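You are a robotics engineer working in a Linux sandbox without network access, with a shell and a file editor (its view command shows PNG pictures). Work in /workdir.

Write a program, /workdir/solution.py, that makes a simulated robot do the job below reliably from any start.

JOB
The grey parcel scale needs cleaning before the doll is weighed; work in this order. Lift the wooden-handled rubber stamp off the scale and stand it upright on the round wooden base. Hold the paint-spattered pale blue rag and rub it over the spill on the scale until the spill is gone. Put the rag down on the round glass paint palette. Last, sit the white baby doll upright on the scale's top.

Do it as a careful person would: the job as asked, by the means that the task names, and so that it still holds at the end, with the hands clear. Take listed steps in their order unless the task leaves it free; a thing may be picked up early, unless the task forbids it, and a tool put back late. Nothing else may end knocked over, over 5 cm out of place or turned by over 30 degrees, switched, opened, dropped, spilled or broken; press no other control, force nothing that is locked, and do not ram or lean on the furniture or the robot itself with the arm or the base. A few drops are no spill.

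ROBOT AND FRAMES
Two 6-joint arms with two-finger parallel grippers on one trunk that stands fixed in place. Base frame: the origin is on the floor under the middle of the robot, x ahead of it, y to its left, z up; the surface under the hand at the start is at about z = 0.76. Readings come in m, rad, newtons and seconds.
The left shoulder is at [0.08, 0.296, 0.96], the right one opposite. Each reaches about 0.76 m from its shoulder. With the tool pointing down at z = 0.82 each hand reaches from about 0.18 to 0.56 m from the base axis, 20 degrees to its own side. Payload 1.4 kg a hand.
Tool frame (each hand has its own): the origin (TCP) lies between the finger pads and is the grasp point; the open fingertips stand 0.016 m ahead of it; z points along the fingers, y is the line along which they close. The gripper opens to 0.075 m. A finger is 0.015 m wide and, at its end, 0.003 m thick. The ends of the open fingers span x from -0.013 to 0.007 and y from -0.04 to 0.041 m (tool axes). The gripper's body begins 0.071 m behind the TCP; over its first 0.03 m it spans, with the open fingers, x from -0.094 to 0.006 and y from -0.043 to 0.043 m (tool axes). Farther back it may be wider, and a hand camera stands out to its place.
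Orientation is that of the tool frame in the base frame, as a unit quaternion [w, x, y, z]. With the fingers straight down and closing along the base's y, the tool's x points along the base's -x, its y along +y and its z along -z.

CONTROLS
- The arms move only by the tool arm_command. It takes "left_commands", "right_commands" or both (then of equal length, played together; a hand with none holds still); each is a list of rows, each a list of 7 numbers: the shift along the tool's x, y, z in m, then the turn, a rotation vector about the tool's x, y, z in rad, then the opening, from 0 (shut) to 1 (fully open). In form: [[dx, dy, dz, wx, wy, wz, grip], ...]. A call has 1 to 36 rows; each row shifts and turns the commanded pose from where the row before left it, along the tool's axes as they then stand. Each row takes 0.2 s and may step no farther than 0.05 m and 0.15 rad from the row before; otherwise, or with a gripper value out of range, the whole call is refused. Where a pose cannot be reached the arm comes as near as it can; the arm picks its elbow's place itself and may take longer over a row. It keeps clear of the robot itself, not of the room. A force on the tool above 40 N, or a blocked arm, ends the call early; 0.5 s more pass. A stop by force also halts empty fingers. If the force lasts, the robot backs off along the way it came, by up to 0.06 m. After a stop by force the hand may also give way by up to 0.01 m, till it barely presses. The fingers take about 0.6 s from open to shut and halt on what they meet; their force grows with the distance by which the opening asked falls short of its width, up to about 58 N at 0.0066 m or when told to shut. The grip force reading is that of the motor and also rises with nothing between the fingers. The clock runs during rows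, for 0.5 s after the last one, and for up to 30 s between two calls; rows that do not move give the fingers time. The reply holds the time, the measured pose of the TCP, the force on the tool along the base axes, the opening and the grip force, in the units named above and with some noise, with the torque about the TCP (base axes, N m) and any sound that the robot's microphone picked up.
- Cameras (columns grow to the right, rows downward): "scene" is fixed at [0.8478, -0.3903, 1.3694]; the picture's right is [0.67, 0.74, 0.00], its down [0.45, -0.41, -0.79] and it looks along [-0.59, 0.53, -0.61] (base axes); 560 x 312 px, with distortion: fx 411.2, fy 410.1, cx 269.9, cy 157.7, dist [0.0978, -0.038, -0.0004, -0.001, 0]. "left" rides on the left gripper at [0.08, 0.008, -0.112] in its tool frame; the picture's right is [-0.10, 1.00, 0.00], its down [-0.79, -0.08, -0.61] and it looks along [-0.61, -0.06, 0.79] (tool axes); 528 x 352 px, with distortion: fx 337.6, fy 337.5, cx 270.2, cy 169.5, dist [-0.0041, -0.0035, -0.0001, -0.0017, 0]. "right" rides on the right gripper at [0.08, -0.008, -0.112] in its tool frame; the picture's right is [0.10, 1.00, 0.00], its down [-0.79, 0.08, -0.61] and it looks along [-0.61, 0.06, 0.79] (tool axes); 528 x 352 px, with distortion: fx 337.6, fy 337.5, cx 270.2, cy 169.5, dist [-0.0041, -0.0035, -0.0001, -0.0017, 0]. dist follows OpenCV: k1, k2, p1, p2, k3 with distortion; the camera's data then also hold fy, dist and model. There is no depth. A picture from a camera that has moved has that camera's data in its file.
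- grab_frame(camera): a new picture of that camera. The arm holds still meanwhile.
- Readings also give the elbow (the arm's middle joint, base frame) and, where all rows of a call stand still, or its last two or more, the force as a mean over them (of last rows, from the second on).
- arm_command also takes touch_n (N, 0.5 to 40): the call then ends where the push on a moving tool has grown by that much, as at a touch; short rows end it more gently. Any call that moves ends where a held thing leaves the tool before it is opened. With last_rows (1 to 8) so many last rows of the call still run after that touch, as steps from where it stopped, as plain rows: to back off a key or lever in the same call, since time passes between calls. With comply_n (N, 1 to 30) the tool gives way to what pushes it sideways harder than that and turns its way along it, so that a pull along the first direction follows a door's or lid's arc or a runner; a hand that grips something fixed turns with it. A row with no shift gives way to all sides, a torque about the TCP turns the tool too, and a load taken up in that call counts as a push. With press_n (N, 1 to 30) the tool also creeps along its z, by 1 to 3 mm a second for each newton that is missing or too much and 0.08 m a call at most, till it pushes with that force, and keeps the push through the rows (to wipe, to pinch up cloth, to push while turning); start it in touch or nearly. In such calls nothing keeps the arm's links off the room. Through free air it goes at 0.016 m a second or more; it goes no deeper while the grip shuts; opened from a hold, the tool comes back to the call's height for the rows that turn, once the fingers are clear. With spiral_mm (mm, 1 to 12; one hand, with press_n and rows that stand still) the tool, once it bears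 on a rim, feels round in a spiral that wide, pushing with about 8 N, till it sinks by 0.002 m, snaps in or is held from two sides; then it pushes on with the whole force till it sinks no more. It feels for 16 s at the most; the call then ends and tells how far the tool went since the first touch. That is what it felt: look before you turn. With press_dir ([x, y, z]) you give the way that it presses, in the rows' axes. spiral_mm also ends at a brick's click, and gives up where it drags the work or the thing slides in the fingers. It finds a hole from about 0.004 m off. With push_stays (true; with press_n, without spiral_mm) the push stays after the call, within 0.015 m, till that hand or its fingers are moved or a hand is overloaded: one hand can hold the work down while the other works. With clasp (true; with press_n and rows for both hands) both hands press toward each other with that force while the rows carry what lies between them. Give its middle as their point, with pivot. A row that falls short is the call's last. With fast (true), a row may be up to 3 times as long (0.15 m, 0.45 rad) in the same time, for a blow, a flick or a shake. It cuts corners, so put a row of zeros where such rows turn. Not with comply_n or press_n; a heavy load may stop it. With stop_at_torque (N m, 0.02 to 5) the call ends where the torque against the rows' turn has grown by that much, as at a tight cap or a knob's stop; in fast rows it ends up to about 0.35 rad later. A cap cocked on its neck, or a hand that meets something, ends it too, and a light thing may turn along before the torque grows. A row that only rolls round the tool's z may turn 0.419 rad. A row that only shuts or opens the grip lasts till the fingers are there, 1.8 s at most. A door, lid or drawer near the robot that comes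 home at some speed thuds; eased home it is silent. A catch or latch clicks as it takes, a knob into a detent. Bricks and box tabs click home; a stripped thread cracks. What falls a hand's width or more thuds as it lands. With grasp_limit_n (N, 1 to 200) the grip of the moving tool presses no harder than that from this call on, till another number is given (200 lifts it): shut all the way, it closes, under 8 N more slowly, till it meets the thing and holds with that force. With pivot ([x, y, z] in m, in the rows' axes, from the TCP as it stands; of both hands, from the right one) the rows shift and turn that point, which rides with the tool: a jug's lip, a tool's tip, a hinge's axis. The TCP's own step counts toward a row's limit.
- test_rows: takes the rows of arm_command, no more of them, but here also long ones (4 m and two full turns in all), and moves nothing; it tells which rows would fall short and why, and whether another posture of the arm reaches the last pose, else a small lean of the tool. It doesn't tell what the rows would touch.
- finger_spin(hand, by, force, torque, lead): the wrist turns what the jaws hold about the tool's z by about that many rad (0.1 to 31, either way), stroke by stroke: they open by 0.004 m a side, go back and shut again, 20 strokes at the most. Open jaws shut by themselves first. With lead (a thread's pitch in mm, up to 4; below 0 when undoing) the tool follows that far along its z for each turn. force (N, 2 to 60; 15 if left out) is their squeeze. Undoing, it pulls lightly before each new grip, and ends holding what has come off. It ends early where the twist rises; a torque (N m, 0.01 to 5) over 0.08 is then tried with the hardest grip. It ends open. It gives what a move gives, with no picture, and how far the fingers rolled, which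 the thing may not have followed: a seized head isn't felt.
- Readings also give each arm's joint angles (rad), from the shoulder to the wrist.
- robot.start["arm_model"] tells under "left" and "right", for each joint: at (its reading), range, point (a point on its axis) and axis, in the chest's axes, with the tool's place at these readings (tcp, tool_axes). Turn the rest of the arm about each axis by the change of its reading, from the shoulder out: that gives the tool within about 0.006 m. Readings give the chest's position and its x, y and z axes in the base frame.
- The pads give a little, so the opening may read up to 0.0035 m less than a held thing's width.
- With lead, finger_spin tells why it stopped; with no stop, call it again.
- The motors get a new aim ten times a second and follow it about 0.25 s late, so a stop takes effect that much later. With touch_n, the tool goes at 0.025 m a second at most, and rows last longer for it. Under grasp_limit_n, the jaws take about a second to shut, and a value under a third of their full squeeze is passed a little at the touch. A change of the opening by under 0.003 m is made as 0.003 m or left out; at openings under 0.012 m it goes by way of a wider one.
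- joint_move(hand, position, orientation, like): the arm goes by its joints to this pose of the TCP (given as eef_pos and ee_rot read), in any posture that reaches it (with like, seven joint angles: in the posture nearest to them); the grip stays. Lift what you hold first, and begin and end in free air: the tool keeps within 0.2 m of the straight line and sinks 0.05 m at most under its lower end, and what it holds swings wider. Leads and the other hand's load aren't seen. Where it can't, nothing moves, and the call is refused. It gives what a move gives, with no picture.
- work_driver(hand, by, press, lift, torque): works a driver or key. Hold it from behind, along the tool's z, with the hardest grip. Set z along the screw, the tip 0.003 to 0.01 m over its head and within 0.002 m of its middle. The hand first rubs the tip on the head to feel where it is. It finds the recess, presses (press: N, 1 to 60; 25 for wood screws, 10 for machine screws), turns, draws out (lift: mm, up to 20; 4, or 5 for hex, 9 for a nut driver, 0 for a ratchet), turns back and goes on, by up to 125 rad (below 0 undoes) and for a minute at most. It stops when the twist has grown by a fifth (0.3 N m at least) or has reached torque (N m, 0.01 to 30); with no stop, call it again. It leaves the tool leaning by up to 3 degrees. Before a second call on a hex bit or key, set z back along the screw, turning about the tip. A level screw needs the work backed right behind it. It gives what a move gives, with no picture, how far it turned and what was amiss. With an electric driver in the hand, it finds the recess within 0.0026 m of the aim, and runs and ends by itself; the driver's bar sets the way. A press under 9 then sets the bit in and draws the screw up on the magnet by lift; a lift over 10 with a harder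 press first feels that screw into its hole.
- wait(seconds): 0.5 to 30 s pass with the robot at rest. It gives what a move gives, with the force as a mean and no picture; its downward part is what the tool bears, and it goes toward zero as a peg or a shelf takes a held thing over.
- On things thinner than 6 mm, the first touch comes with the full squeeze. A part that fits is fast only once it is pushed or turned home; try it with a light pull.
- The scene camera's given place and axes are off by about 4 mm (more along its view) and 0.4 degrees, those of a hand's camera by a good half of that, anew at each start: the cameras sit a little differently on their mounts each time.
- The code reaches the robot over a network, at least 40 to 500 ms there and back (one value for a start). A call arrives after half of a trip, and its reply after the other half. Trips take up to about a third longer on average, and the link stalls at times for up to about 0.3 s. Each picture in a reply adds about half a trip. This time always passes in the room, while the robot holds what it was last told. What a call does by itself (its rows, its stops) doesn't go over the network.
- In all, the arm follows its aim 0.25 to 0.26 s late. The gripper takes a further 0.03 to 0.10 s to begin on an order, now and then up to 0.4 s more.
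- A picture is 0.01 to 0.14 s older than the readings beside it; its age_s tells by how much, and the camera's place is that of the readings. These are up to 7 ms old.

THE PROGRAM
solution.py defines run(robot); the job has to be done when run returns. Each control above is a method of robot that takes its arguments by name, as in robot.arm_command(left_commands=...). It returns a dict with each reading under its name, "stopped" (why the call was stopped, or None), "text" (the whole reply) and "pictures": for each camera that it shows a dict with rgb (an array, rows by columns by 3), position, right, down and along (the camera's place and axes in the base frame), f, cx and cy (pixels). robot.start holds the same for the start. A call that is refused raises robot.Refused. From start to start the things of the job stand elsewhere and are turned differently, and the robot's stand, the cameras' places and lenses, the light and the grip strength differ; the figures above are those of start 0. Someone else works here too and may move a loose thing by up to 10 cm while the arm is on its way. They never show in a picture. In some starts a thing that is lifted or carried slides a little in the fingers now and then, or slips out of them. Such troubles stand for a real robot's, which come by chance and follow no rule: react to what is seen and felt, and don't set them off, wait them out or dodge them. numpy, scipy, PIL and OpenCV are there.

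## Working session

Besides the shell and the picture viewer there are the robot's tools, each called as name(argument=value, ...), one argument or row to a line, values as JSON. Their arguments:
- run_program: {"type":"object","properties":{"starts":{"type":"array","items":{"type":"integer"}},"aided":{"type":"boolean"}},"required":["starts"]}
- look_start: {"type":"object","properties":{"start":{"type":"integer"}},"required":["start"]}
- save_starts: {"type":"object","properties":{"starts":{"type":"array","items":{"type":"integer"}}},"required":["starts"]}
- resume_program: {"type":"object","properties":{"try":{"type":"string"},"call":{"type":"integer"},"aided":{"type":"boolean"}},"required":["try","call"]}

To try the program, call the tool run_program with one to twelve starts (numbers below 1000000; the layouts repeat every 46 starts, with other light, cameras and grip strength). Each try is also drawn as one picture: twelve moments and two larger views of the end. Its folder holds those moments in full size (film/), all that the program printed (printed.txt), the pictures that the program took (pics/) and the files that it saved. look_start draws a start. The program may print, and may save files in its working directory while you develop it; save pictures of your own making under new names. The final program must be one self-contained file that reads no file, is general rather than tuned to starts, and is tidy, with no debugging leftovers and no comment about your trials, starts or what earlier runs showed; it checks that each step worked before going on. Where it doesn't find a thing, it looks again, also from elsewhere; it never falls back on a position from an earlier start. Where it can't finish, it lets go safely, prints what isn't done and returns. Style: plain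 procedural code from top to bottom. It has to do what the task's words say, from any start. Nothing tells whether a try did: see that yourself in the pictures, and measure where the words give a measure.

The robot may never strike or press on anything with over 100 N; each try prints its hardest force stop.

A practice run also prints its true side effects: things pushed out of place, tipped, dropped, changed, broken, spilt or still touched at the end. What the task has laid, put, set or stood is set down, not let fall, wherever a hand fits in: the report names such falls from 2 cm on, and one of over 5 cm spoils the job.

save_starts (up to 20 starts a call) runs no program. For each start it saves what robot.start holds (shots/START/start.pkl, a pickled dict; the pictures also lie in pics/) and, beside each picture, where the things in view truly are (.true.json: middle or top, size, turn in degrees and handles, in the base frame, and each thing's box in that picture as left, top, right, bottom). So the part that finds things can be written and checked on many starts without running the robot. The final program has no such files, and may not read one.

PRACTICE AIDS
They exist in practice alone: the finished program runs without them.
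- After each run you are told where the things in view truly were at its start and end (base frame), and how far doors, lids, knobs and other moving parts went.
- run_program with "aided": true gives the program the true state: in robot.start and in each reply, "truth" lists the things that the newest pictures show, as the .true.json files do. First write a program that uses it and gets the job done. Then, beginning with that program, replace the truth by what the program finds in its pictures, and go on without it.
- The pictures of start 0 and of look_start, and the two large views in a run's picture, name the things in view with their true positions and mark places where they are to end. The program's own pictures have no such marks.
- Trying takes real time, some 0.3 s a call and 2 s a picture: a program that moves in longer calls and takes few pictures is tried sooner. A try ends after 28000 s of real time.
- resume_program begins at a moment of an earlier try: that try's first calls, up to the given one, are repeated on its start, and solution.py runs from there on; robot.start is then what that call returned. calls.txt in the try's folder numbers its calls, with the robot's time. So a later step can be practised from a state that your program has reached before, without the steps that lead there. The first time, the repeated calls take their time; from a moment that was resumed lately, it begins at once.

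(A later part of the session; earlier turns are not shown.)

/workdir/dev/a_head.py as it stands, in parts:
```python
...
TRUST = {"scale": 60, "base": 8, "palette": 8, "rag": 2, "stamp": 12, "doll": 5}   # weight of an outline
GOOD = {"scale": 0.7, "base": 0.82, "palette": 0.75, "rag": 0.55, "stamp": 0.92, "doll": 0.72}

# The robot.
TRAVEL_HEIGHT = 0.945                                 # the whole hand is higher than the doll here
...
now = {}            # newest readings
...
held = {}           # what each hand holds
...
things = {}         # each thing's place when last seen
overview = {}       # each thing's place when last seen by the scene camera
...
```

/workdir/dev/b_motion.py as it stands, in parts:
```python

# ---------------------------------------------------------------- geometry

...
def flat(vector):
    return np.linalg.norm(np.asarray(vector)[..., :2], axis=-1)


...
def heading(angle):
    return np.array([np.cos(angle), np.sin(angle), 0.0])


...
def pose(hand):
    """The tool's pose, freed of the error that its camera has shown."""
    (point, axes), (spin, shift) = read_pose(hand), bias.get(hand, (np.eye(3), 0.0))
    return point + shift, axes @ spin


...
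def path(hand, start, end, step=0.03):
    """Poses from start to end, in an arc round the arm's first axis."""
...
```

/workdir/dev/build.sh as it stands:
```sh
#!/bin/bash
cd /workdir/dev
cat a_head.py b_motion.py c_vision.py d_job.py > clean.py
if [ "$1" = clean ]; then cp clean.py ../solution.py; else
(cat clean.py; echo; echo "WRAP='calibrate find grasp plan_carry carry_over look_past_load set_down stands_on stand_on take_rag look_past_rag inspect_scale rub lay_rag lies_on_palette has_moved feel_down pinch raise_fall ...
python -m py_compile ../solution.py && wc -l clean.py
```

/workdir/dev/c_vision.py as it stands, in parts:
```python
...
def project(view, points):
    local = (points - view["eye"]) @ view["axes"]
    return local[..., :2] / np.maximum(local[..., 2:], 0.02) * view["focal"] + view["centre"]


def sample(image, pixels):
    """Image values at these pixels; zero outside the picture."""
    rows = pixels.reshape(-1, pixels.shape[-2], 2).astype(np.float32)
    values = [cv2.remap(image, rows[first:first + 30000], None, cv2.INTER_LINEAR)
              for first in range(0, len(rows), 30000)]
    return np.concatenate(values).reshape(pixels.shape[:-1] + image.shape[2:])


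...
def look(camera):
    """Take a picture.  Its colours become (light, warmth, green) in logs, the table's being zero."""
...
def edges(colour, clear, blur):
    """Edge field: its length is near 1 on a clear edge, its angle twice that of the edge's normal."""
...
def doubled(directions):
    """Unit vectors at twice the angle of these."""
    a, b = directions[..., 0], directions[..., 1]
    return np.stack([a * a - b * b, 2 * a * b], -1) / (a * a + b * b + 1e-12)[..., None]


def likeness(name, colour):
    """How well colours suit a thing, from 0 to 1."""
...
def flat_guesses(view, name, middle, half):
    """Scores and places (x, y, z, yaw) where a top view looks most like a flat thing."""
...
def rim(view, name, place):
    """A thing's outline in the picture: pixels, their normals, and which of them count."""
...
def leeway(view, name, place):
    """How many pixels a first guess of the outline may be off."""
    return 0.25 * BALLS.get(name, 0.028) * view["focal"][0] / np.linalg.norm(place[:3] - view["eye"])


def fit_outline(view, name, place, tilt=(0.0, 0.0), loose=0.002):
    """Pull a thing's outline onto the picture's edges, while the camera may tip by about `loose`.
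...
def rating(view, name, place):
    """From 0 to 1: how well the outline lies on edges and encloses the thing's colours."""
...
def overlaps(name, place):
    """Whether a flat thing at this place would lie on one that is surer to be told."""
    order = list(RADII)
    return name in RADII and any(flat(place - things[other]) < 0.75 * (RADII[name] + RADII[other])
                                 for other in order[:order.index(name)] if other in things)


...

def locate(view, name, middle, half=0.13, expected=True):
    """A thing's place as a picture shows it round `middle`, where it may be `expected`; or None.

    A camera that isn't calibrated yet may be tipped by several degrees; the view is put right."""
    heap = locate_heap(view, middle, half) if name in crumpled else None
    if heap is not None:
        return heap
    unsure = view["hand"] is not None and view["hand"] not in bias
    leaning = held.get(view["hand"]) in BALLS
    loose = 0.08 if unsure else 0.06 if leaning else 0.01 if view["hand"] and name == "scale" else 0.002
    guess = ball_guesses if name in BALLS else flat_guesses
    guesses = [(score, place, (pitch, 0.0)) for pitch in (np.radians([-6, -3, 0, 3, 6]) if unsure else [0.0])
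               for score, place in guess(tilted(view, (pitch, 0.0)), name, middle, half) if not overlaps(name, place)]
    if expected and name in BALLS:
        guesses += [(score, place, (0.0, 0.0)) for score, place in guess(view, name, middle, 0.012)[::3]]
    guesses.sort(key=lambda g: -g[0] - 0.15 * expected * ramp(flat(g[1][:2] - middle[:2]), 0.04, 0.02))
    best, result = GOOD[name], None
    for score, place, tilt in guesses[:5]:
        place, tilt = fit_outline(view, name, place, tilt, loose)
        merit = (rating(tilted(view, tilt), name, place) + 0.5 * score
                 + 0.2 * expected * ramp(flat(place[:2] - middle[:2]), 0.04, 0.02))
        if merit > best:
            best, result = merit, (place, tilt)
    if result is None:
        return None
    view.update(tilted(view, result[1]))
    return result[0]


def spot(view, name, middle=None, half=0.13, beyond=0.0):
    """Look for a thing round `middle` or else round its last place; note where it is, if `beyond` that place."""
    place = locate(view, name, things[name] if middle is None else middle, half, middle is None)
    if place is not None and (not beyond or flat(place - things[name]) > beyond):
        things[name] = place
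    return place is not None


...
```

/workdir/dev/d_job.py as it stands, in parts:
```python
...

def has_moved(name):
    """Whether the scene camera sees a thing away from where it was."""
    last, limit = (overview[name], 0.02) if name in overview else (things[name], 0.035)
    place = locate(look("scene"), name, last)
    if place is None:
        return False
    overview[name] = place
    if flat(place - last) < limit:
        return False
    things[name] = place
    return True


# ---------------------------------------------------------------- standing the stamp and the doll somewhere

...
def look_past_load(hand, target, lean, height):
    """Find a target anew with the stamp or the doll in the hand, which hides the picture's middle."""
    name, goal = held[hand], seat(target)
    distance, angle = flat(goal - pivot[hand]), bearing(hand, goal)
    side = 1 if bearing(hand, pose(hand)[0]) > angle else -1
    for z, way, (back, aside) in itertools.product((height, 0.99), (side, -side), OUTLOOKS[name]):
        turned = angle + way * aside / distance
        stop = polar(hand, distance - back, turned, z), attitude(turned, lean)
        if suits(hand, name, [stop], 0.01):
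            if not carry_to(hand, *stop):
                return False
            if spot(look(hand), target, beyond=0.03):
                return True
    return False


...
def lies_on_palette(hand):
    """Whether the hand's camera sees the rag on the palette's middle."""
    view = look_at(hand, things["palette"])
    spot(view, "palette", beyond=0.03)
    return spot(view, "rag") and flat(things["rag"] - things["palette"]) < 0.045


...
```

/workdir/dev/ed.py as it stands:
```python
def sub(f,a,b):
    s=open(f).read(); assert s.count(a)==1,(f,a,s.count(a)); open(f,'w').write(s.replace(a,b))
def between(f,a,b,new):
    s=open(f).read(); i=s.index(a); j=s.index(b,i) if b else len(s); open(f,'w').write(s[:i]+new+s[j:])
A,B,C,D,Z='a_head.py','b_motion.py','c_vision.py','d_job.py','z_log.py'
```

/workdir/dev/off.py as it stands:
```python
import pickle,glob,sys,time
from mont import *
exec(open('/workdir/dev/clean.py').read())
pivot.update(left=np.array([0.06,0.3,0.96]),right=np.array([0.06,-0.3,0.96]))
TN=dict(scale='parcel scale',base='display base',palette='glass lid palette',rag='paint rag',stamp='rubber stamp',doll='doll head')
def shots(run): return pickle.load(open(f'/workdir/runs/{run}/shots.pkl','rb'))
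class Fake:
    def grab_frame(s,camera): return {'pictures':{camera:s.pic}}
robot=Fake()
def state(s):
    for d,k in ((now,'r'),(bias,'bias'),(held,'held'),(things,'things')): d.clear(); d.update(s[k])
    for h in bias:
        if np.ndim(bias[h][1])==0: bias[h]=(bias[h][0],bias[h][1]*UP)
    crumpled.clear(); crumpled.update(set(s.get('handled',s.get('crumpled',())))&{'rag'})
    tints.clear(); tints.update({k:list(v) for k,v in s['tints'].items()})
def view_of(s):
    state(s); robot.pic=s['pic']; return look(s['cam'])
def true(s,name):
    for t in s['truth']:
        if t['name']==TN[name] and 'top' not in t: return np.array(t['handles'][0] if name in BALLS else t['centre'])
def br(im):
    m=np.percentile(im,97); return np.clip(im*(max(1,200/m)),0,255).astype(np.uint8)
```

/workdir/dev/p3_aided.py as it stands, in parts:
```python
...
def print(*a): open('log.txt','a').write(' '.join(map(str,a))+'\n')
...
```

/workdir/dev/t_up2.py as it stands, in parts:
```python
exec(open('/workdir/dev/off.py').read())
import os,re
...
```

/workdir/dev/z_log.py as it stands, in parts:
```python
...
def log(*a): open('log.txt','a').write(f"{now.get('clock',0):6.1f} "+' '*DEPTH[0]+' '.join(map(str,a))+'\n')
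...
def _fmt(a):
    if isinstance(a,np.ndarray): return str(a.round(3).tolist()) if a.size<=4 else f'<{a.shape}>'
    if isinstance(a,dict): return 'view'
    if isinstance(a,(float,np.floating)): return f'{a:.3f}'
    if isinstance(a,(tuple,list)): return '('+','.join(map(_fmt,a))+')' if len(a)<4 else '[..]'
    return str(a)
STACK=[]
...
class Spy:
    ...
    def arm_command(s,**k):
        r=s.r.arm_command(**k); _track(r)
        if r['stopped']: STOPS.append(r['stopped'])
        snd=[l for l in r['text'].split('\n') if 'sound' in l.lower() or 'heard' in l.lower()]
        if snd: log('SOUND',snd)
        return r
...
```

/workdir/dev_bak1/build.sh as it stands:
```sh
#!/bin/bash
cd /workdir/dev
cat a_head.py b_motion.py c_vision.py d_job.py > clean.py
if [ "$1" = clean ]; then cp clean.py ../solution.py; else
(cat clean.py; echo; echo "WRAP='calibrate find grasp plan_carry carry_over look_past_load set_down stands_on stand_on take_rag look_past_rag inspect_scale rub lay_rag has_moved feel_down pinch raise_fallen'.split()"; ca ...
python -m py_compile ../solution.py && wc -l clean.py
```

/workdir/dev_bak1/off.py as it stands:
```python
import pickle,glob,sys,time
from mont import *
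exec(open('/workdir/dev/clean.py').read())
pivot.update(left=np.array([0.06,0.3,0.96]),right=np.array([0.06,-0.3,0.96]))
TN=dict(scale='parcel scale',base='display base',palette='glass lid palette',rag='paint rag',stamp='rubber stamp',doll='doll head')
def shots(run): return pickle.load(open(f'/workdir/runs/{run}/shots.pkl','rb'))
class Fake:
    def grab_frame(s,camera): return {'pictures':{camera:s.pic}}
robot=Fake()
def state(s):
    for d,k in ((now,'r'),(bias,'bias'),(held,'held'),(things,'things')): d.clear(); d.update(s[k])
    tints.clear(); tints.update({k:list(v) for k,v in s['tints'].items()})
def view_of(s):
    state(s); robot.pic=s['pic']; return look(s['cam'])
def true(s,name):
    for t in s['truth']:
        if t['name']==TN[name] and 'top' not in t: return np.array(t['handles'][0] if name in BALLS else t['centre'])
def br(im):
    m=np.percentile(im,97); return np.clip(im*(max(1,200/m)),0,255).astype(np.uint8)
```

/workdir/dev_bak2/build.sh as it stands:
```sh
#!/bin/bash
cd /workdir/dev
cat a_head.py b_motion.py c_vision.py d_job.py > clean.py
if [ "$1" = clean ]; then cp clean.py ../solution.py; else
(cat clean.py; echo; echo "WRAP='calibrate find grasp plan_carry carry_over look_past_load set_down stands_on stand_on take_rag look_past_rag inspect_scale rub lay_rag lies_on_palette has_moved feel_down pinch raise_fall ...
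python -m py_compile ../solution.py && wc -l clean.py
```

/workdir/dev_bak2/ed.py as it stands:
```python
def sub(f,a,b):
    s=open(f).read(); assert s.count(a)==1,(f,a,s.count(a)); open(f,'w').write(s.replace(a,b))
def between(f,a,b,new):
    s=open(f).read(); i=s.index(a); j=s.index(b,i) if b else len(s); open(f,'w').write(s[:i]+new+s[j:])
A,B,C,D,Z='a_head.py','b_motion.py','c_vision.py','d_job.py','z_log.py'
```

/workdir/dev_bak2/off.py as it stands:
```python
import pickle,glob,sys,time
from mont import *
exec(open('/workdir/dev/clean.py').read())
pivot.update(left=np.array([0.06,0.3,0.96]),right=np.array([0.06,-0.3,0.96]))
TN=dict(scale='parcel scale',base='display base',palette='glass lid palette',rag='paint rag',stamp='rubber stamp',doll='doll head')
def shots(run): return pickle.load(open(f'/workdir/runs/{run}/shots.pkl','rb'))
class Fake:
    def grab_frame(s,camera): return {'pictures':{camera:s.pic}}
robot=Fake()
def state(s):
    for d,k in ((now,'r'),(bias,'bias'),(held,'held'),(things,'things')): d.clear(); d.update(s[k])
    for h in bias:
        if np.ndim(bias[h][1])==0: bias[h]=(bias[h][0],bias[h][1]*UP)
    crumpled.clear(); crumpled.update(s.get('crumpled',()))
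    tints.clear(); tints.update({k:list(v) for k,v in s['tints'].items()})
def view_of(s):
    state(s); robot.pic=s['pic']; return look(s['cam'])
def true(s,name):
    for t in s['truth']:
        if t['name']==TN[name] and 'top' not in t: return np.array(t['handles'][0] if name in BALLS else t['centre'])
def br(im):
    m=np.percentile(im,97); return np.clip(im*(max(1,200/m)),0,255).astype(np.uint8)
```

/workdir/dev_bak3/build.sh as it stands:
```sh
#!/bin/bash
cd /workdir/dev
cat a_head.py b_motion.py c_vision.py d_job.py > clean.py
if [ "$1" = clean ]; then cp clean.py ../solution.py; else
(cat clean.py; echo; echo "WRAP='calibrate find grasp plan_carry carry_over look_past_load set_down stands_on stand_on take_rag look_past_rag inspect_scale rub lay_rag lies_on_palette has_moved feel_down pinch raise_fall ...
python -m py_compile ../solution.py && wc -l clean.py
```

View /workdir/dev/m2.png

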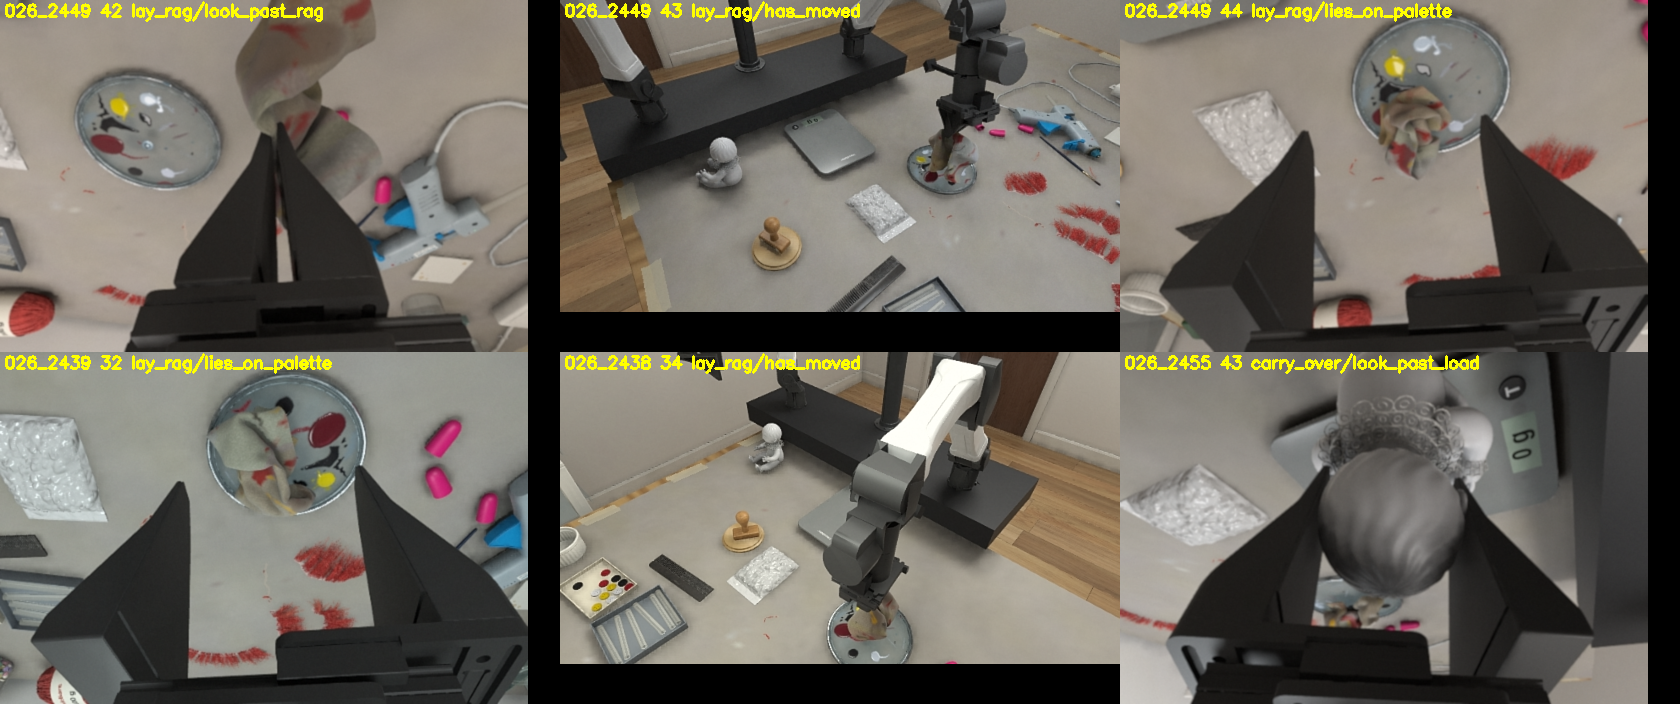

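```bash
cd /workdir/dev; ./build.sh f_mv.py >/dev/null; cat > t_pal.py <<'EOF'
exec(open('/workdir/dev/off.py').read())
import os
runs=sorted(os.path.basename(d) for d in glob.glob('/workdir/runs/0[12][346]_*') if os.path.exists(d+'/shots.pkl') and os.path.basename(d)[:3] in('013','014','026'))
def parts(view,name,place):
    pixels, normals, free = rim(view, name, place)
    seen = free & (sample(view["clear"], pixels) > 0.9)
    blur = max(1.0, leeway(view, name, place) / 5)
    sharp = (sample(edges(view["colour"], view["clear"], blur), pixels) * doubled(normals)).sum(-1)
    middle = project(view, place[:3])
    within = middle + np.multiply.outer((0.3, 0.6, 0.85), pixels - middle)
    clear = sample(view["clear"], within)
    filling = (likeness(name, sample(view["colour"], within)) * clear).sum() / (clear.sum() + 1)
    return round(seen.mean(),2),round(sharp[seen].mean(),2),round(filling,2)
for run in runs:
    for i,s in enumerate(shots(run)):
        if s['tag'] in sys.argv[1:]:
            v=view_of(s); last=things['palette']
            g=flat_guesses(v,'palette',last,0.13)
            out=[]
            for sc,p in g[:2]:
                p,t=fit_outline(v,'palette',p,(0,0),0.002)
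                out.append((round(float(sc),2),round(float(rating(v,'palette',p)),2),*map(float,parts(v,'palette',p)),(1e3*(p-last)[:2]).round().tolist()))
            print(run,i,locate(v,'palette',last) is not None,*out)
EOF
python t_pal.py lay_rag/lies_on_palette
```

```text
013_start104 26 False (0.47, 0.31, 0.94, 0.32, 0.3499999940395355, [-0.0, -0.0]) (0.15, 0.05, 0.51, 0.04, 0.3499999940395355, [116.0, 99.0])
013_start151 26 True (0.62, 0.41, 0.96, 0.26, 0.4699999988079071, [0.0, -1.0]) (0.15, 0.09, 0.57, 0.17, 0.3199999928474426, [89.0, 84.0])
013_start198 26 False (0.42, 0.23, 0.94, 0.15, 0.3100000023841858, [0.0, -2.0]) (0.07, -0.02, 0.75, 0.04, 0.20999999344348907, [53.0, 129.0])
013_start245 33 True (0.5, 0.33, 0.97, 0.26, 0.4099999964237213, [1.0, -2.0]) (0.14, 0.11, 0.46, 0.18, 0.3100000023841858, [115.0, 129.0])
013_start292 26 True (0.62, 0.46, 0.94, 0.24, 0.5199999809265137, [0.0, -0.0]) (0.13, 0.05, 0.63, 0.1, 0.25, [119.0, 87.0])
013_start339 26 True (0.48, 0.33, 0.9, 0.17, 0.4099999964237213, [0.0, 1.0]) (0.18, 0.09, 0.53, 0.14, 0.38999998569488525, [107.0, 89.0])
013_start386 26 True (0.58, 0.46, 0.94, 0.22, 0.5299999713897705, [1.0, 0.0]) (0.19, 0.14, 0.46, 0.23, 0.3199999928474426, [114.0, 117.0])
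013_start433 27 True (0.47, 0.37, 0.94, 0.21, 0.5199999809265137, [2.0, 0.0]) (0.15, -0.05, 0.87, 0.0, 0.5400000214576721, [15.0, -45.0])
013_start470 31 True (0.54, 0.43, 0.94, 0.3, 0.4699999988079071, [1.0, 2.0]) (0.18, 0.11, 0.49, 0.22, 0.28999999165534973, [123.0, 112.0])
013_start57 25 True (0.47, 0.38, 0.91, 0.14, 0.5, [-1.0, -1.0]) (0.09, 0.03, 0.88, 0.07, 0.3400000035762787, [-32.0, -75.0])
014_start1208 25 False (0.46, 0.29, 0.93, 0.3, 0.36000001430511475, [1.0, 1.0]) (0.14, 0.1, 0.51, 0.19, 0.30000001192092896, [108.0, 98.0])
014_start1301 28 True (0.49, 0.37, 0.91, 0.18, 0.49000000953674316, [1.0, 0.0]) (0.23, 0.14, 0.56, 0.2, 0.38999998569488525, [86.0, 83.0])
014_start506 25 True (0.5, 0.32, 0.94, 0.19, 0.38999998569488525, [1.0, -2.0]) (0.14, 0.14, 0.57, 0.22, 0.3499999940395355, [106.0, 81.0])
014_start553 26 True (0.55, 0.39, 0.94, 0.22, 0.46000000834465027, [1.0, -2.0]) (0.13, 0.07, 0.57, 0.14, 0.25999999046325684, [119.0, 100.0])
014_start600 24 True (0.5, 0.38, 0.93, 0.25, 0.4699999988079071, [0.0, 2.0]) (0.14, 0.09, 0.54, 0.17, 0.28999999165534973, [119.0, 94.0])
014_start647 25 True (0.62, 0.43, 0.99, 0.28, 0.4699999988079071, [-0.0, -1.0]) (0.17, 0.07, 0.65, 0.13, 0.36000001430511475, [101.0, 72.0])
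014_start694 27 False (0.46, 0.31, 0.94, 0.13, 0.44999998807907104, [0.0, -1.0]) (0.15, 0.03, 0.54, 0.1, 0.3400000035762787, [115.0, 102.0])
014_start741 25 True (0.48, 0.35, 0.94, 0.25, 0.44999998807907104, [-0.0, -1.0]) (0.13, 0.07, 0.51, 0.16, 0.28999999165534973, [127.0, 99.0])
014_start788 26 True (0.47, 0.33, 0.93, 0.13, 0.47999998927116394, [1.0, 0.0]) (0.12, 0.02, 0.62, 0.12, 0.2199999988079071, [100.0, 129.0])
014_start835 26 True (0.5, 0.44, 0.88, 0.32, 0.49000000953674316, [1.0, 2.0]) (0.14, 0.1, 0.54, 0.17, 0.4300000071525574, [115.0, 109.0])
014_start882 26 True (0.6, 0.4, 0.94, 0.21, 0.47999998927116394, [0.0, 2.0]) (0.07, -0.03, 0.79, 0.07, 0.33000001311302185, [57.0, 88.0])
014_start929 29 True (0.55, 0.48, 0.94, 0.39, 0.5199999809265137, [0.0, -2.0]) (0.15, 0.02, 0.6, 0.1, 0.25999999046325684, [107.0, 128.0])
026_start2438 35 True (0.53, 0.34, 0.96, 0.2, 0.4300000071525574, [1.0, -1.0]) (0.14, 0.03, 0.54, 0.05, 0.30000001192092896, [115.0, 92.0])
026_start2439 32 False (0.43, 0.31, 0.93, 0.13, 0.46000000834465027, [-9.0, 10.0]) (0.18, 0.1, 0.49, 0.13, 0.3400000035762787, [112.0, 112.0])
026_start2441 30 True (0.53, 0.36, 1.0, 0.26, 0.4300000071525574, [-1.0, -1.0]) (0.13, 0.04, 0.57, 0.09, 0.30000001192092896, [104.0, 74.0])
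026_start2444 35 True (0.56, 0.41, 0.93, 0.17, 0.5199999809265137, [-0.0, 0.0]) (0.11, 0.0, 0.62, 0.08, 0.23999999463558197, [99.0, 129.0])
026_start2449 44 False (0.48, 0.38, 0.93, 0.11, 0.6399999856948853, [-23.0, 39.0]) (0.1, -0.04, 0.59, 0.04, 0.5299999713897705, [-65.0, 87.0])
026_start2455 34 True (0.5, 0.38, 0.97, 0.17, 0.5799999833106995, [1.0, -6.0]) (0.12, 0.03, 0.59, 0.08, 0.25, [112.0, 84.0])
```

```bash
cd /workdir/dev; cat > t_pal2.py <<'EOF'
exec(open('/workdir/dev/off.py').read())
import os
runs=sorted(os.path.basename(d) for d in glob.glob('/workdir/runs/0*') if os.path.exists(d+'/shots.pkl') and os.path.basename(d)[:3] in('013','014','026'))
name=sys.argv[1]; rng=np.random.default_rng(0)
R={}
for run in runs:
    S=shots(run)
    ref=[s['things'][name] for s in S if name in s['things'] and s['cam']!='scene'][3]
    for i,s in enumerate(S):
        if s['tag'] in sys.argv[2:]:
            v=view_of(s)
            last=ref+np.append(0.07*heading(rng.uniform(0,6.28)),0)
            T,F=[0],[0]
            for sc,p in flat_guesses(v,name,last,0.13):
                if overlaps(name,p): continue
                p,t=fit_outline(v,name,p,(0,0),0.002)
                m=float(rating(v,name,p)+0.5*sc)
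                (T if flat(p-ref)<0.03 else F).append(round(m,2))
            R.setdefault(s['tag'],[]).append((max(T),max(F),run[-4:],i))
for k,v in R.items():
    print(k,len(v)); print(' true',sorted(x[0] for x in v)); print(' false',sorted(x[1] for x in v)[-12:]); print(' worst',sorted(v,key=lambda x:x[0]-x[1])[:4])
EOF
python t_pal2.py palette lay_rag/lies_on_palette lay_rag/has_moved lay_rag/look_past_rag;  python t_pal2.py base carry_over/has_moved carry_over/look_past_load; python t_pal2.py scale carry_over/has_moved rub/has_moved carry_over/look_past_load rub/look_past_rag; python t_pal2.py rag take_rag/has_moved take_rag
```

```text
lay_rag/look_past_rag 29
 true [0.74, 0.78, 0.81, 0.81, 0.82, 0.82, 0.83, 0.86, 0.86, 0.87, 0.88, 0.89, 0.91, 0.91, 0.92, 0.93, 0.95, 0.97, 0.98, 0.99, 0.99, 1.01, 1.01, 1.01, 1.04, 1.04, 1.06, 1.07, 1.08]
 false [0.09, 0.09, 0.09, 0.09, 0.11, 0.11, 0.14, 0.15, 0.19, 0.19, 0.22, 0.25]
 worst [(0.74, 0.08, 't788', 24), (0.78, 0.11, 'rt57', 23), (0.83, 0.14, '2444', 33), (0.89, 0.15, 't198', 24)]
lay_rag/has_moved 29
 true [0, 0.39, 0.41, 0.51, 0.6, 0.63, 0.65, 0.72, 0.72, 0.73, 0.74, 0.76, 0.78, 0.8, 0.82, 0.83, 0.84, 0.85, 0.85, 0.87, 0.87, 0.88, 0.88, 0.89, 0.94, 0.95, 0.95, 0.95, 1.05]
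 false [0.11, 0.11, 0.11, 0.11, 0.12, 0.13, 0.13, 0.14, 0.14, 0.14, 0.16, 0.24]
 worst [(0, 0.24, 't198', 25), (0.39, 0.16, 't694', 26), (0.41, 0.13, '2438', 34), (0.51, 0.14, 't245', 32)]
lay_rag/lies_on_palette 28
 true [0.45, 0.52, 0.53, 0.54, 0.55, 0.56, 0.57, 0.57, 0.57, 0.6, 0.6, 0.61, 0.61, 0.62, 0.62, 0.63, 0.63, 0.64, 0.67, 0.68, 0.7, 0.7, 0.7, 0.72, 0.72, 0.73, 0.75, 0.77]
 false [0.14, 0.16, 0.16, 0.17, 0.18, 0.19, 0.2, 0.2, 0.21, 0.23, 0.23, 0.24]
 worst [(0.53, 0.2, '2439', 32), (0.52, 0.16, '1208', 25), (0.57, 0.21, 't506', 25), (0.61, 0.24, '1301', 28)]
carry_over/look_past_load 86
 true [0, 0, 0, 0, 0, 0, 0, 0, 0, 0, 0, 0, 0, 0, 0, 0, 0.04, 0.05, 0.05, 0.08, 0.22, 0.51, 0.53, 0.66, 0.66, 0.67, 0.68, 0.69, 0.71, 0.72, 0.74, 0.81, 0.81, 0.83, 0.83, 0.83, 0.86, 0.86, 0.87, 0.88, 0.88, 0.89, 0.9, 0.9, 0.92, 0.93, 0.93, 0.93, 0.95, 0.95, 0.96, 0.97, 0.98, 0.98, 0.98, 0.99, 1.0, 1.0, 1.01, 1.02, 1.02, 1.03, 1.03, 1.07, 1.07, 1.07, 1.08, 1.09, 1.09, 1.12, 1.12, 1.12, 1.15, 1.15, 1.2, 1.21, 1.21, 1.21, 1.23, 1.24, 1.24, 1.25, 1.25, 1.25, 1.26, 1.27]
 false [0.36, 0.36, 0.38, 0.38, 0.38, 0.38, 0.39, 0.41, 0.42, 0.83, 0.88, 1.34]
 worst [(0, 1.34, '2449', 21), (0, 0.83, 't245', 11), (0.22, 0.88, 't292', 12), (0.05, 0.31, 't245', 40)]
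carry_over/has_moved 66
 true [0, 0, 0.69, 0.77, 0.83, 0.83, 0.85, 0.87, 0.89, 0.92, 0.97, 0.97, 0.97, 0.99, 1.0, 1.05, 1.05, 1.05, 1.06, 1.06, 1.06, 1.06, 1.07, 1.07, 1.07, 1.08, 1.09, 1.09, 1.09, 1.09, 1.11, 1.11, 1.11, 1.12, 1.12, 1.13, 1.13, 1.13, 1.13, 1.13, 1.14, 1.14, 1.14, 1.14, 1.14, 1.15, 1.15, 1.16, 1.16, 1.17, 1.17, 1.17, 1.18, 1.19, 1.19, 1.19, 1.2, 1.2, 1.21, 1.21, 1.25, 1.27, 1.27, 1.32, 1.35, 1.38]
 false [0.3, 0.32, 0.32, 0.33, 0.33, 0.34, 0.34, 0.34, 0.36, 0.38, 0.41, 0.44]
 worst [(0, 0.08, 't929', 15), (0, 0.06, 't929', 37), (0.69, 0.38, 't433', 38), (0.83, 0.34, '2444', 16)]
carry_over/look_past_load 86
 true [0, 0, 0, 0, 0, 0, 0, 0, 0, 0, 0, 0, 0, 0, 0, 0, 0, 0, 0, 0, 0.03, 0.05, 0.06, 0.08, 0.09, 0.09, 0.1, 0.1, 0.1, 0.11, 0.11, 0.11, 0.11, 0.12, 0.13, 0.13, 0.15, 0.16, 0.42, 0.43, 0.48, 0.51, 0.57, 0.6, 0.75, 0.76, 0.77, 0.77, 0.8, 0.82, 0.83, 0.83, 0.85, 0.85, 0.85, 0.85, 0.86, 0.86, 0.86, 0.87, 0.88, 0.88, 0.88, 0.88, 0.89, 0.89, 0.9, 0.9, 0.9, 0.91, 0.91, 0.91, 0.91, 0.93, 0.94, 0.97, 0.97, 0.98, 0.99, 0.99, 1.0, 1.0, 1.01, 1.01, 1.03, 1.03]
 false [0.32, 0.33, 0.35, 0.35, 0.36, 0.38, 0.45, 0.47, 0.6, 0.61, 0.65, 0.69]
 worst [(0, 0.69, 't835', 12), (0.13, 0.65, 't694', 13), (0.11, 0.61, '2438', 15), (0.11, 0.6, 't506', 11)]
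carry_over/has_moved 66
 true [0, 0, 0, 0, 0, 0.12, 0.32, 0.4, 0.43, 0.45, 0.55, 0.63, 0.65, 0.67, 0.68, 0.71, 0.72, 0.73, 0.75, 0.75, 0.76, 0.76, 0.76, 0.76, 0.76, 0.76, 0.77, 0.77, 0.78, 0.79, 0.79, 0.8, 0.8, 0.8, 0.81, 0.82, 0.82, 0.83, 0.85, 0.85, 0.87, 0.9, 0.9, 0.93, 0.93, 0.94, 0.95, 0.95, 0.96, 0.96, 0.97, 0.98, 0.99, 0.99, 1.02, 1.03, 1.04, 1.05, 1.05, 1.07, 1.08, 1.1, 1.11, 1.18, 1.19, 1.2]
 false [0.4, 0.41, 0.41, 0.41, 0.42, 0.42, 0.45, 0.47, 0.49, 0.5, 0.51, 0.54]
 worst [(0, 0.41, '2444', 16), (0, 0.3, '1301', 13), (0, 0.3, '2449', 12), (0.12, 0.24, '2444', 18)]
rub/look_past_rag 32
 true [0.94, 0.97, 0.98, 1.0, 1.0, 1.0, 1.01, 1.02, 1.03, 1.03, 1.04, 1.04, 1.04, 1.04, 1.06, 1.06, 1.07, 1.08, 1.08, 1.08, 1.1, 1.1, 1.1, 1.1, 1.1, 1.11, 1.12, 1.13, 1.13, 1.16, 1.17, 1.17]
 false [0.6, 0.6, 0.6, 0.62, 0.62, 0.64, 0.64, 0.66, 0.66, 0.67, 0.68, 0.7]
 worst [(1.0, 0.68, 't788', 20), (0.94, 0.6, 't198', 20), (1.02, 0.66, '2444', 29), (0.98, 0.6, '2455', 28)]
rub/has_moved 32
 true [0.39, 0.52, 0.52, 0.53, 0.54, 0.55, 0.56, 0.61, 0.61, 0.62, 0.62, 0.65, 0.66, 0.68, 0.69, 0.7, 0.7, 0.7, 0.71, 0.71, 0.73, 0.74, 0.78, 0.78, 0.79, 0.83, 0.84, 0.85, 0.89, 0.9, 0.94, 0.97]
 false [0.31, 0.32, 0.32, 0.33, 0.33, 0.34, 0.35, 0.35, 0.37, 0.37, 0.39, 0.4]
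 worst [(0.56, 0.4, 't104', 21), (0.39, 0.22, 't788', 21), (0.52, 0.33, 't506', 20), (0.52, 0.28, 't741', 20)]
take_rag 31
 true [0.47, 0.53, 0.56, 0.57, 0.57, 0.61, 0.63, 0.63, 0.64, 0.65, 0.65, 0.66, 0.67, 0.67, 0.67, 0.67, 0.67, 0.67, 0.68, 0.68, 0.68, 0.69, 0.69, 0.69, 0.69, 0.7, 0.71, 0.74, 0.83, 0.85, 0.85]
 false [0.32, 0.35, 0.36, 0.37, 0.39, 0.4, 0.41, 0.41, 0.43, 0.44, 0.44, 0.45]
 worst [(0.56, 0.41, 't553', 16), (0.67, 0.44, 't245', 23), (0.67, 0.43, 't292', 16), (0.47, 0.21, '2441', 20)]
take_rag/has_moved 30
 true [0.28, 0.3, 0.34, 0.41, 0.44, 0.46, 0.46, 0.46, 0.48, 0.51, 0.52, 0.53, 0.54, 0.54, 0.55, 0.55, 0.56, 0.56, 0.58, 0.59, 0.59, 0.59, 0.61, 0.62, 0.62, 0.64, 0.64, 0.65, 0.66, 0.71]
 false [0.29, 0.29, 0.3, 0.3, 0.32, 0.32, 0.32, 0.33, 0.35, 0.36, 0.36, 0.39]
 worst [(0.28, 0.17, 't647', 16), (0.3, 0.15, 't470', 18), (0.34, 0.17, 'rt57', 16), (0.41, 0.23, '1208', 16)]
```

```bash
cd /workdir/runs; for r in 013_start245 013_start292 014_start929; do echo == $r; awk '/> carry_over right base/{f=1} /< stands_on/{if(f)exit} f' $r/log.txt | cut -c1-170; grep -E "spot base" $r/log.txt | head -3 | cut -c1-150; done
```

```text
== 013_start245
  56.3  > carry_over right base 0.803 [0.004, -0.003, -0.005]
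  59.1   > look_past_load right base 0.803 0.861
  67.5    spot base #11 right [0.462, -0.04, 0.771, 1.227] r [0.62] other 0.43 shift [-24 -23  -2] err None 0.3s
  67.5   < look_past_load True tcp [0.451, -0.162, 0.869] op 0.03 26.5 Fz 2.4
  72.3   > has_moved base
  72.3    spot base #12 scene [0.501, -0.027, 0.772, -0.03] r [0.87] other 0.31 shift [39 14  1] err None 0.2s
  72.3   < has_moved False 
  72.3  < carry_over True tcp [0.463, -0.045, 0.86] op 0.03 26.6 Fz -0.1 
  72.3  > set_down right
  72.3   > feel_down right 0.801
  93.4   < feel_down True tcp [0.475, -0.038, 0.818] op 0.03 27.2 Fz 6.8
  97.5  < set_down None tcp [0.436, -0.078, 0.862] op 0.0749 0.0 Fz -2.0 
  97.5  > stands_on right stamp base 0.025
  97.5   > find base right
 101.4    spot base #13 right [0.486, -0.015, 0.774, 0.008] r [0.61] other 0.17 shift [25 25  3] err None 0.2s
 101.4   < find view 
 101.4   spot stamp #13 right [0.471, -0.044, 0.832, -0.0] r [0.97] other 0.43 shift [-4 -6 14] err None 0.4s
   6.7 spot base #0 scene [0.501, -0.027, 0.772, 0.049] r [0.88] other None shift None err None 0.1s
  32.4   spot base #5 right [0.486, -0.017, 0.774, -0.13] r [0.8] other 0.1 shift [-15  10   2] err None 0.7s
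  67.5    spot base #11 right [0.462, -0.04, 0.771, 1.227] r [0.62] other 0.43 shift [-24 -23  -2] err None 0.3s
== 013_start292
  53.9  > carry_over right base 0.593 [0.002, 0.007, -0.001]
  56.5   > look_past_load right base 0.593 0.861
  66.6    spot base #12 right [0.423, -0.122, 0.771, 0.993] r [0.52] other 0.17 shift [-16  -8  -1] err None 0.2s
  66.6   < look_past_load True tcp [0.381, -0.249, 0.866] op 0.0298 28.0 Fz 3.5
  71.0   > has_moved base
  71.0    spot base #13 scene [0.455, -0.118, 0.772, 0.033] r [0.48] other 0.08 shift [17 -5  0] err None 0.2s
  71.0   < has_moved False 
  71.0  < carry_over True tcp [0.444, -0.108, 0.859] op 0.0298 27.6 Fz -1.3 
  71.0  > set_down right
  71.0   > feel_down right 0.801
  86.7   < feel_down True tcp [0.453, -0.103, 0.822] op 0.0298 27.2 Fz 6.0
  90.5  < set_down None tcp [0.414, -0.123, 0.873] op 0.075 0.1 Fz -1.2 
  90.5  > stands_on right stamp base 0.025
  90.5   > find base right
  93.6    spot base #14 right [0.439, -0.113, 0.773, -0.086] r [0.63] other 0.09 shift [1 0 1] err None 0.2s
  93.6   < find view 
  93.6   spot stamp #14 right [0.451, -0.109, 0.825, -0.0] r [0.99] other 0.31 shift [-2 -6  3] err None 0.4s
   6.6 spot base #0 scene [0.455, -0.119, 0.772, -0.001] r [0.82] other 0.17 shift None err None 0.1s
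  30.0   spot base #5 right [0.438, -0.113, 0.772, -0.365] r [0.78] other -0.05 shift [-17   6   0] err None 0.3s
  66.6    spot base #12 right [0.423, -0.122, 0.771, 0.993] r [0.52] other 0.17 shift [-16  -8  -1] err None 0.2s
== 014_start929
  61.9  > carry_over right base 0.803 [-0.005, -0.003, 0.005]
  64.1   > look_past_load right base 0.803 0.861
  66.3    spot base #14 right [0.658, -0.08, 0.779, 0.264] r [0.81] other 0.15 shift [15  9  4] err None 0.2s
  66.3   < look_past_load True tcp [0.501, -0.023, 0.864] op 0.0304 26.5 Fz -1.4
  70.9   > has_moved base
  70.9    MISS base #15 scene  r [0] other 0.0 shift None err None 0.2s
  70.9   < has_moved False 
  70.9  < carry_over True tcp [0.638, -0.091, 0.861] op 0.0304 26.3 Fz 0.0 
  70.9  > set_down right
  70.9   > feel_down right 0.801
  83.3   < feel_down True tcp [0.645, -0.088, 0.836] op 0.0304 27.1 Fz 3.4
  87.2  < set_down None tcp [0.595, -0.106, 0.873] op 0.0745 0.1 Fz -1.4 
  87.2  > stands_on right stamp base 0.025
  87.2   > find base right
  90.2    spot base #16 right [0.642, -0.087, 0.776, 0.018] r [0.68] other 0.17 shift [-1  3  1] err None 0.2s
  90.2   < find view 
  90.2   spot stamp #16 right [0.65, -0.081, 0.832, -0.0] r [0.99] other 0.37 shift [ 4  7 -4] err None 0.4s
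  35.5   spot base #6 right [0.641, -0.085, 0.771, 0.07] r [0.78] other 0.07 shift None err None 0.3s
  38.0   spot base #7 right [0.643, -0.089, 0.775, 0.011] r [0.82] other 0.13 shift [ 2 -5  4] err None 0.4s
  66.3    spot base #14 right [0.658, -0.08, 0.779, 0.264] r [0.81] other 0.15 shift [15  9  4] err None 0.2s
```

```bash
cd /workdir/dev; grep -n -A3 "186.1\|18[0-5]\.[0-9] .*scale" ../runs/026_start2449/log.txt | cut -c1-170 | head -20; cat > /tmp/e.py <<'EOF'
exec(open('ed.py').read())
sub(A,'''"stamp": 0.92, "doll": 0.72}
''','''"stamp": 0.92, "doll": 0.72}
FAIR = {"scale": 0.56, "base": 0.62, "palette": 0.38, "rag": 0.45}      # will do where a part is hidden
''')
sub(C,"def locate(view, name, middle, half=0.13, expected=True):","def locate(view, name, middle, half=0.13, expected=True, needed=GOOD):")
sub(C,"best, result = GOOD[name], None","best, result = needed[name], None")
sub(C,'''def spot(view, name, middle=None, half=0.13, beyond=0.0):''','''def spot(view, name, middle=None, half=0.13, beyond=0.0, needed=GOOD):''')
sub(C,"half, middle is None)","half, middle is None, needed)")
between(D,"def has_moved(name):","# ------",'''def has_moved(name):
    """Whether the scene camera sees that a thing has left its noted place, which then follows."""
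    last, limit = (overview[name], 0.02) if name in overview else (things[name], 0.035)
    place = locate(look("scene"), name, last, needed=FAIR)
    if place is None:
        return False
    overview[name], skew = place, things[name] - last
    if flat(place - last) < limit or flat(place - things[name]) < min(flat(skew), 0.03):
        return False
    things[name] = np.append((place + skew if flat(skew) < 0.03 else place)[:2], things[name][2:])
    return True


''')
sub(D,'''            if spot(look(hand), target, beyond=0.03):
                return True
''','''            seen = spot(look(hand), target, beyond=0.045 if target in overview else 0.03)
            if has_moved(target) or seen:
                return True
''')
sub(D,'''    spot(view, "palette", beyond=0.03)
''','''    spot(view, "palette", needed=FAIR)
''')
EOF
python /tmp/e.py; cat > f_rag.py <<'EOF'

RNG=[None]; PLAN=[]; COUNT={}
_pl=play
def play(hand,rows,**o):
    if held.get(hand)=='rag':
        stage=next((s for s in ('rub','lay_rag','take_rag') if s in STACK),'park')
        if 'take_rag' in STACK: stage='take_rag'
        COUNT[stage]=COUNT.get(stage,0)+1
        if PLAN and ((PLAN[0][0]==stage and COUNT[stage]>=PLAN[0][1]) or (PLAN[0][0]=='press' and 'press_n' in o)):
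            k=int(len(rows)*RNG[0].uniform(0.3,0.9)); what=PLAN.pop(0)
            if k: _pl(hand,rows[:k],**o)
            for g in (0.4,0.0): now.update(robot.arm_command(**{hand+'_commands':[[0,0,0,0,0,0,g]]}))
            look('scene'); log('SLIP',what,_fmt(pose(hand)[0]),now[hand+'_opening'],LAST['paint rag',False]['centre'])
            rows=rows[k:]
    return _pl(hand,rows,**o)
_r2=_run
def job(r):
    COUNT.clear(); rng=RNG[0]=np.random.default_rng(int(abs(r.start['pictures']['scene']['position'][0])*1e4))
    PLAN[:]=[[('take_rag',1),('park',1),('rub',1),('rub',2),('press',0)][rng.integers(5)],('lay_rag',int(rng.integers(1,3)))]
    _r2(r)
_run=job
_so=stand_on
def stand_on(hand,name,*a): return True if name=='doll' else _so(hand,name,*a)
EOF
./build.sh f_rag.py
```

```text
126: 181.1   spot scale #34 left [0.283, 0.077, 0.777, 0.0] r [0.81] other 0.52 shift [ 4  5 -5] err [3 7 8] 0.5s
127- 181.1  < look_past_rag True tcp [0.243, 0.243, 0.973] op 0.0024 11.5 Fz -1.9
128: 186.1  > has_moved scale
129: 186.1   spot scale #35 scene [0.307, 0.074, 0.778, 3.122] r [0.47] other 0.14 shift [24 -2  1] err [27  4  9] 0.4s
130: 186.1  < has_moved True 
131: 186.1 < rub False tcp [0.294, 0.078, 0.821] op 0.0024 11.8 Fz 2.5
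132- 192.4 > inspect_scale right
133- 192.4  > find scale right
134- 196.1   spot scale #36 right [0.277, 0.073, 0.781, -0.007] r [0.77] other 0.16 shift [-31  -1   3] err [-3  3 12] 0.5s
1066 clean.py
```

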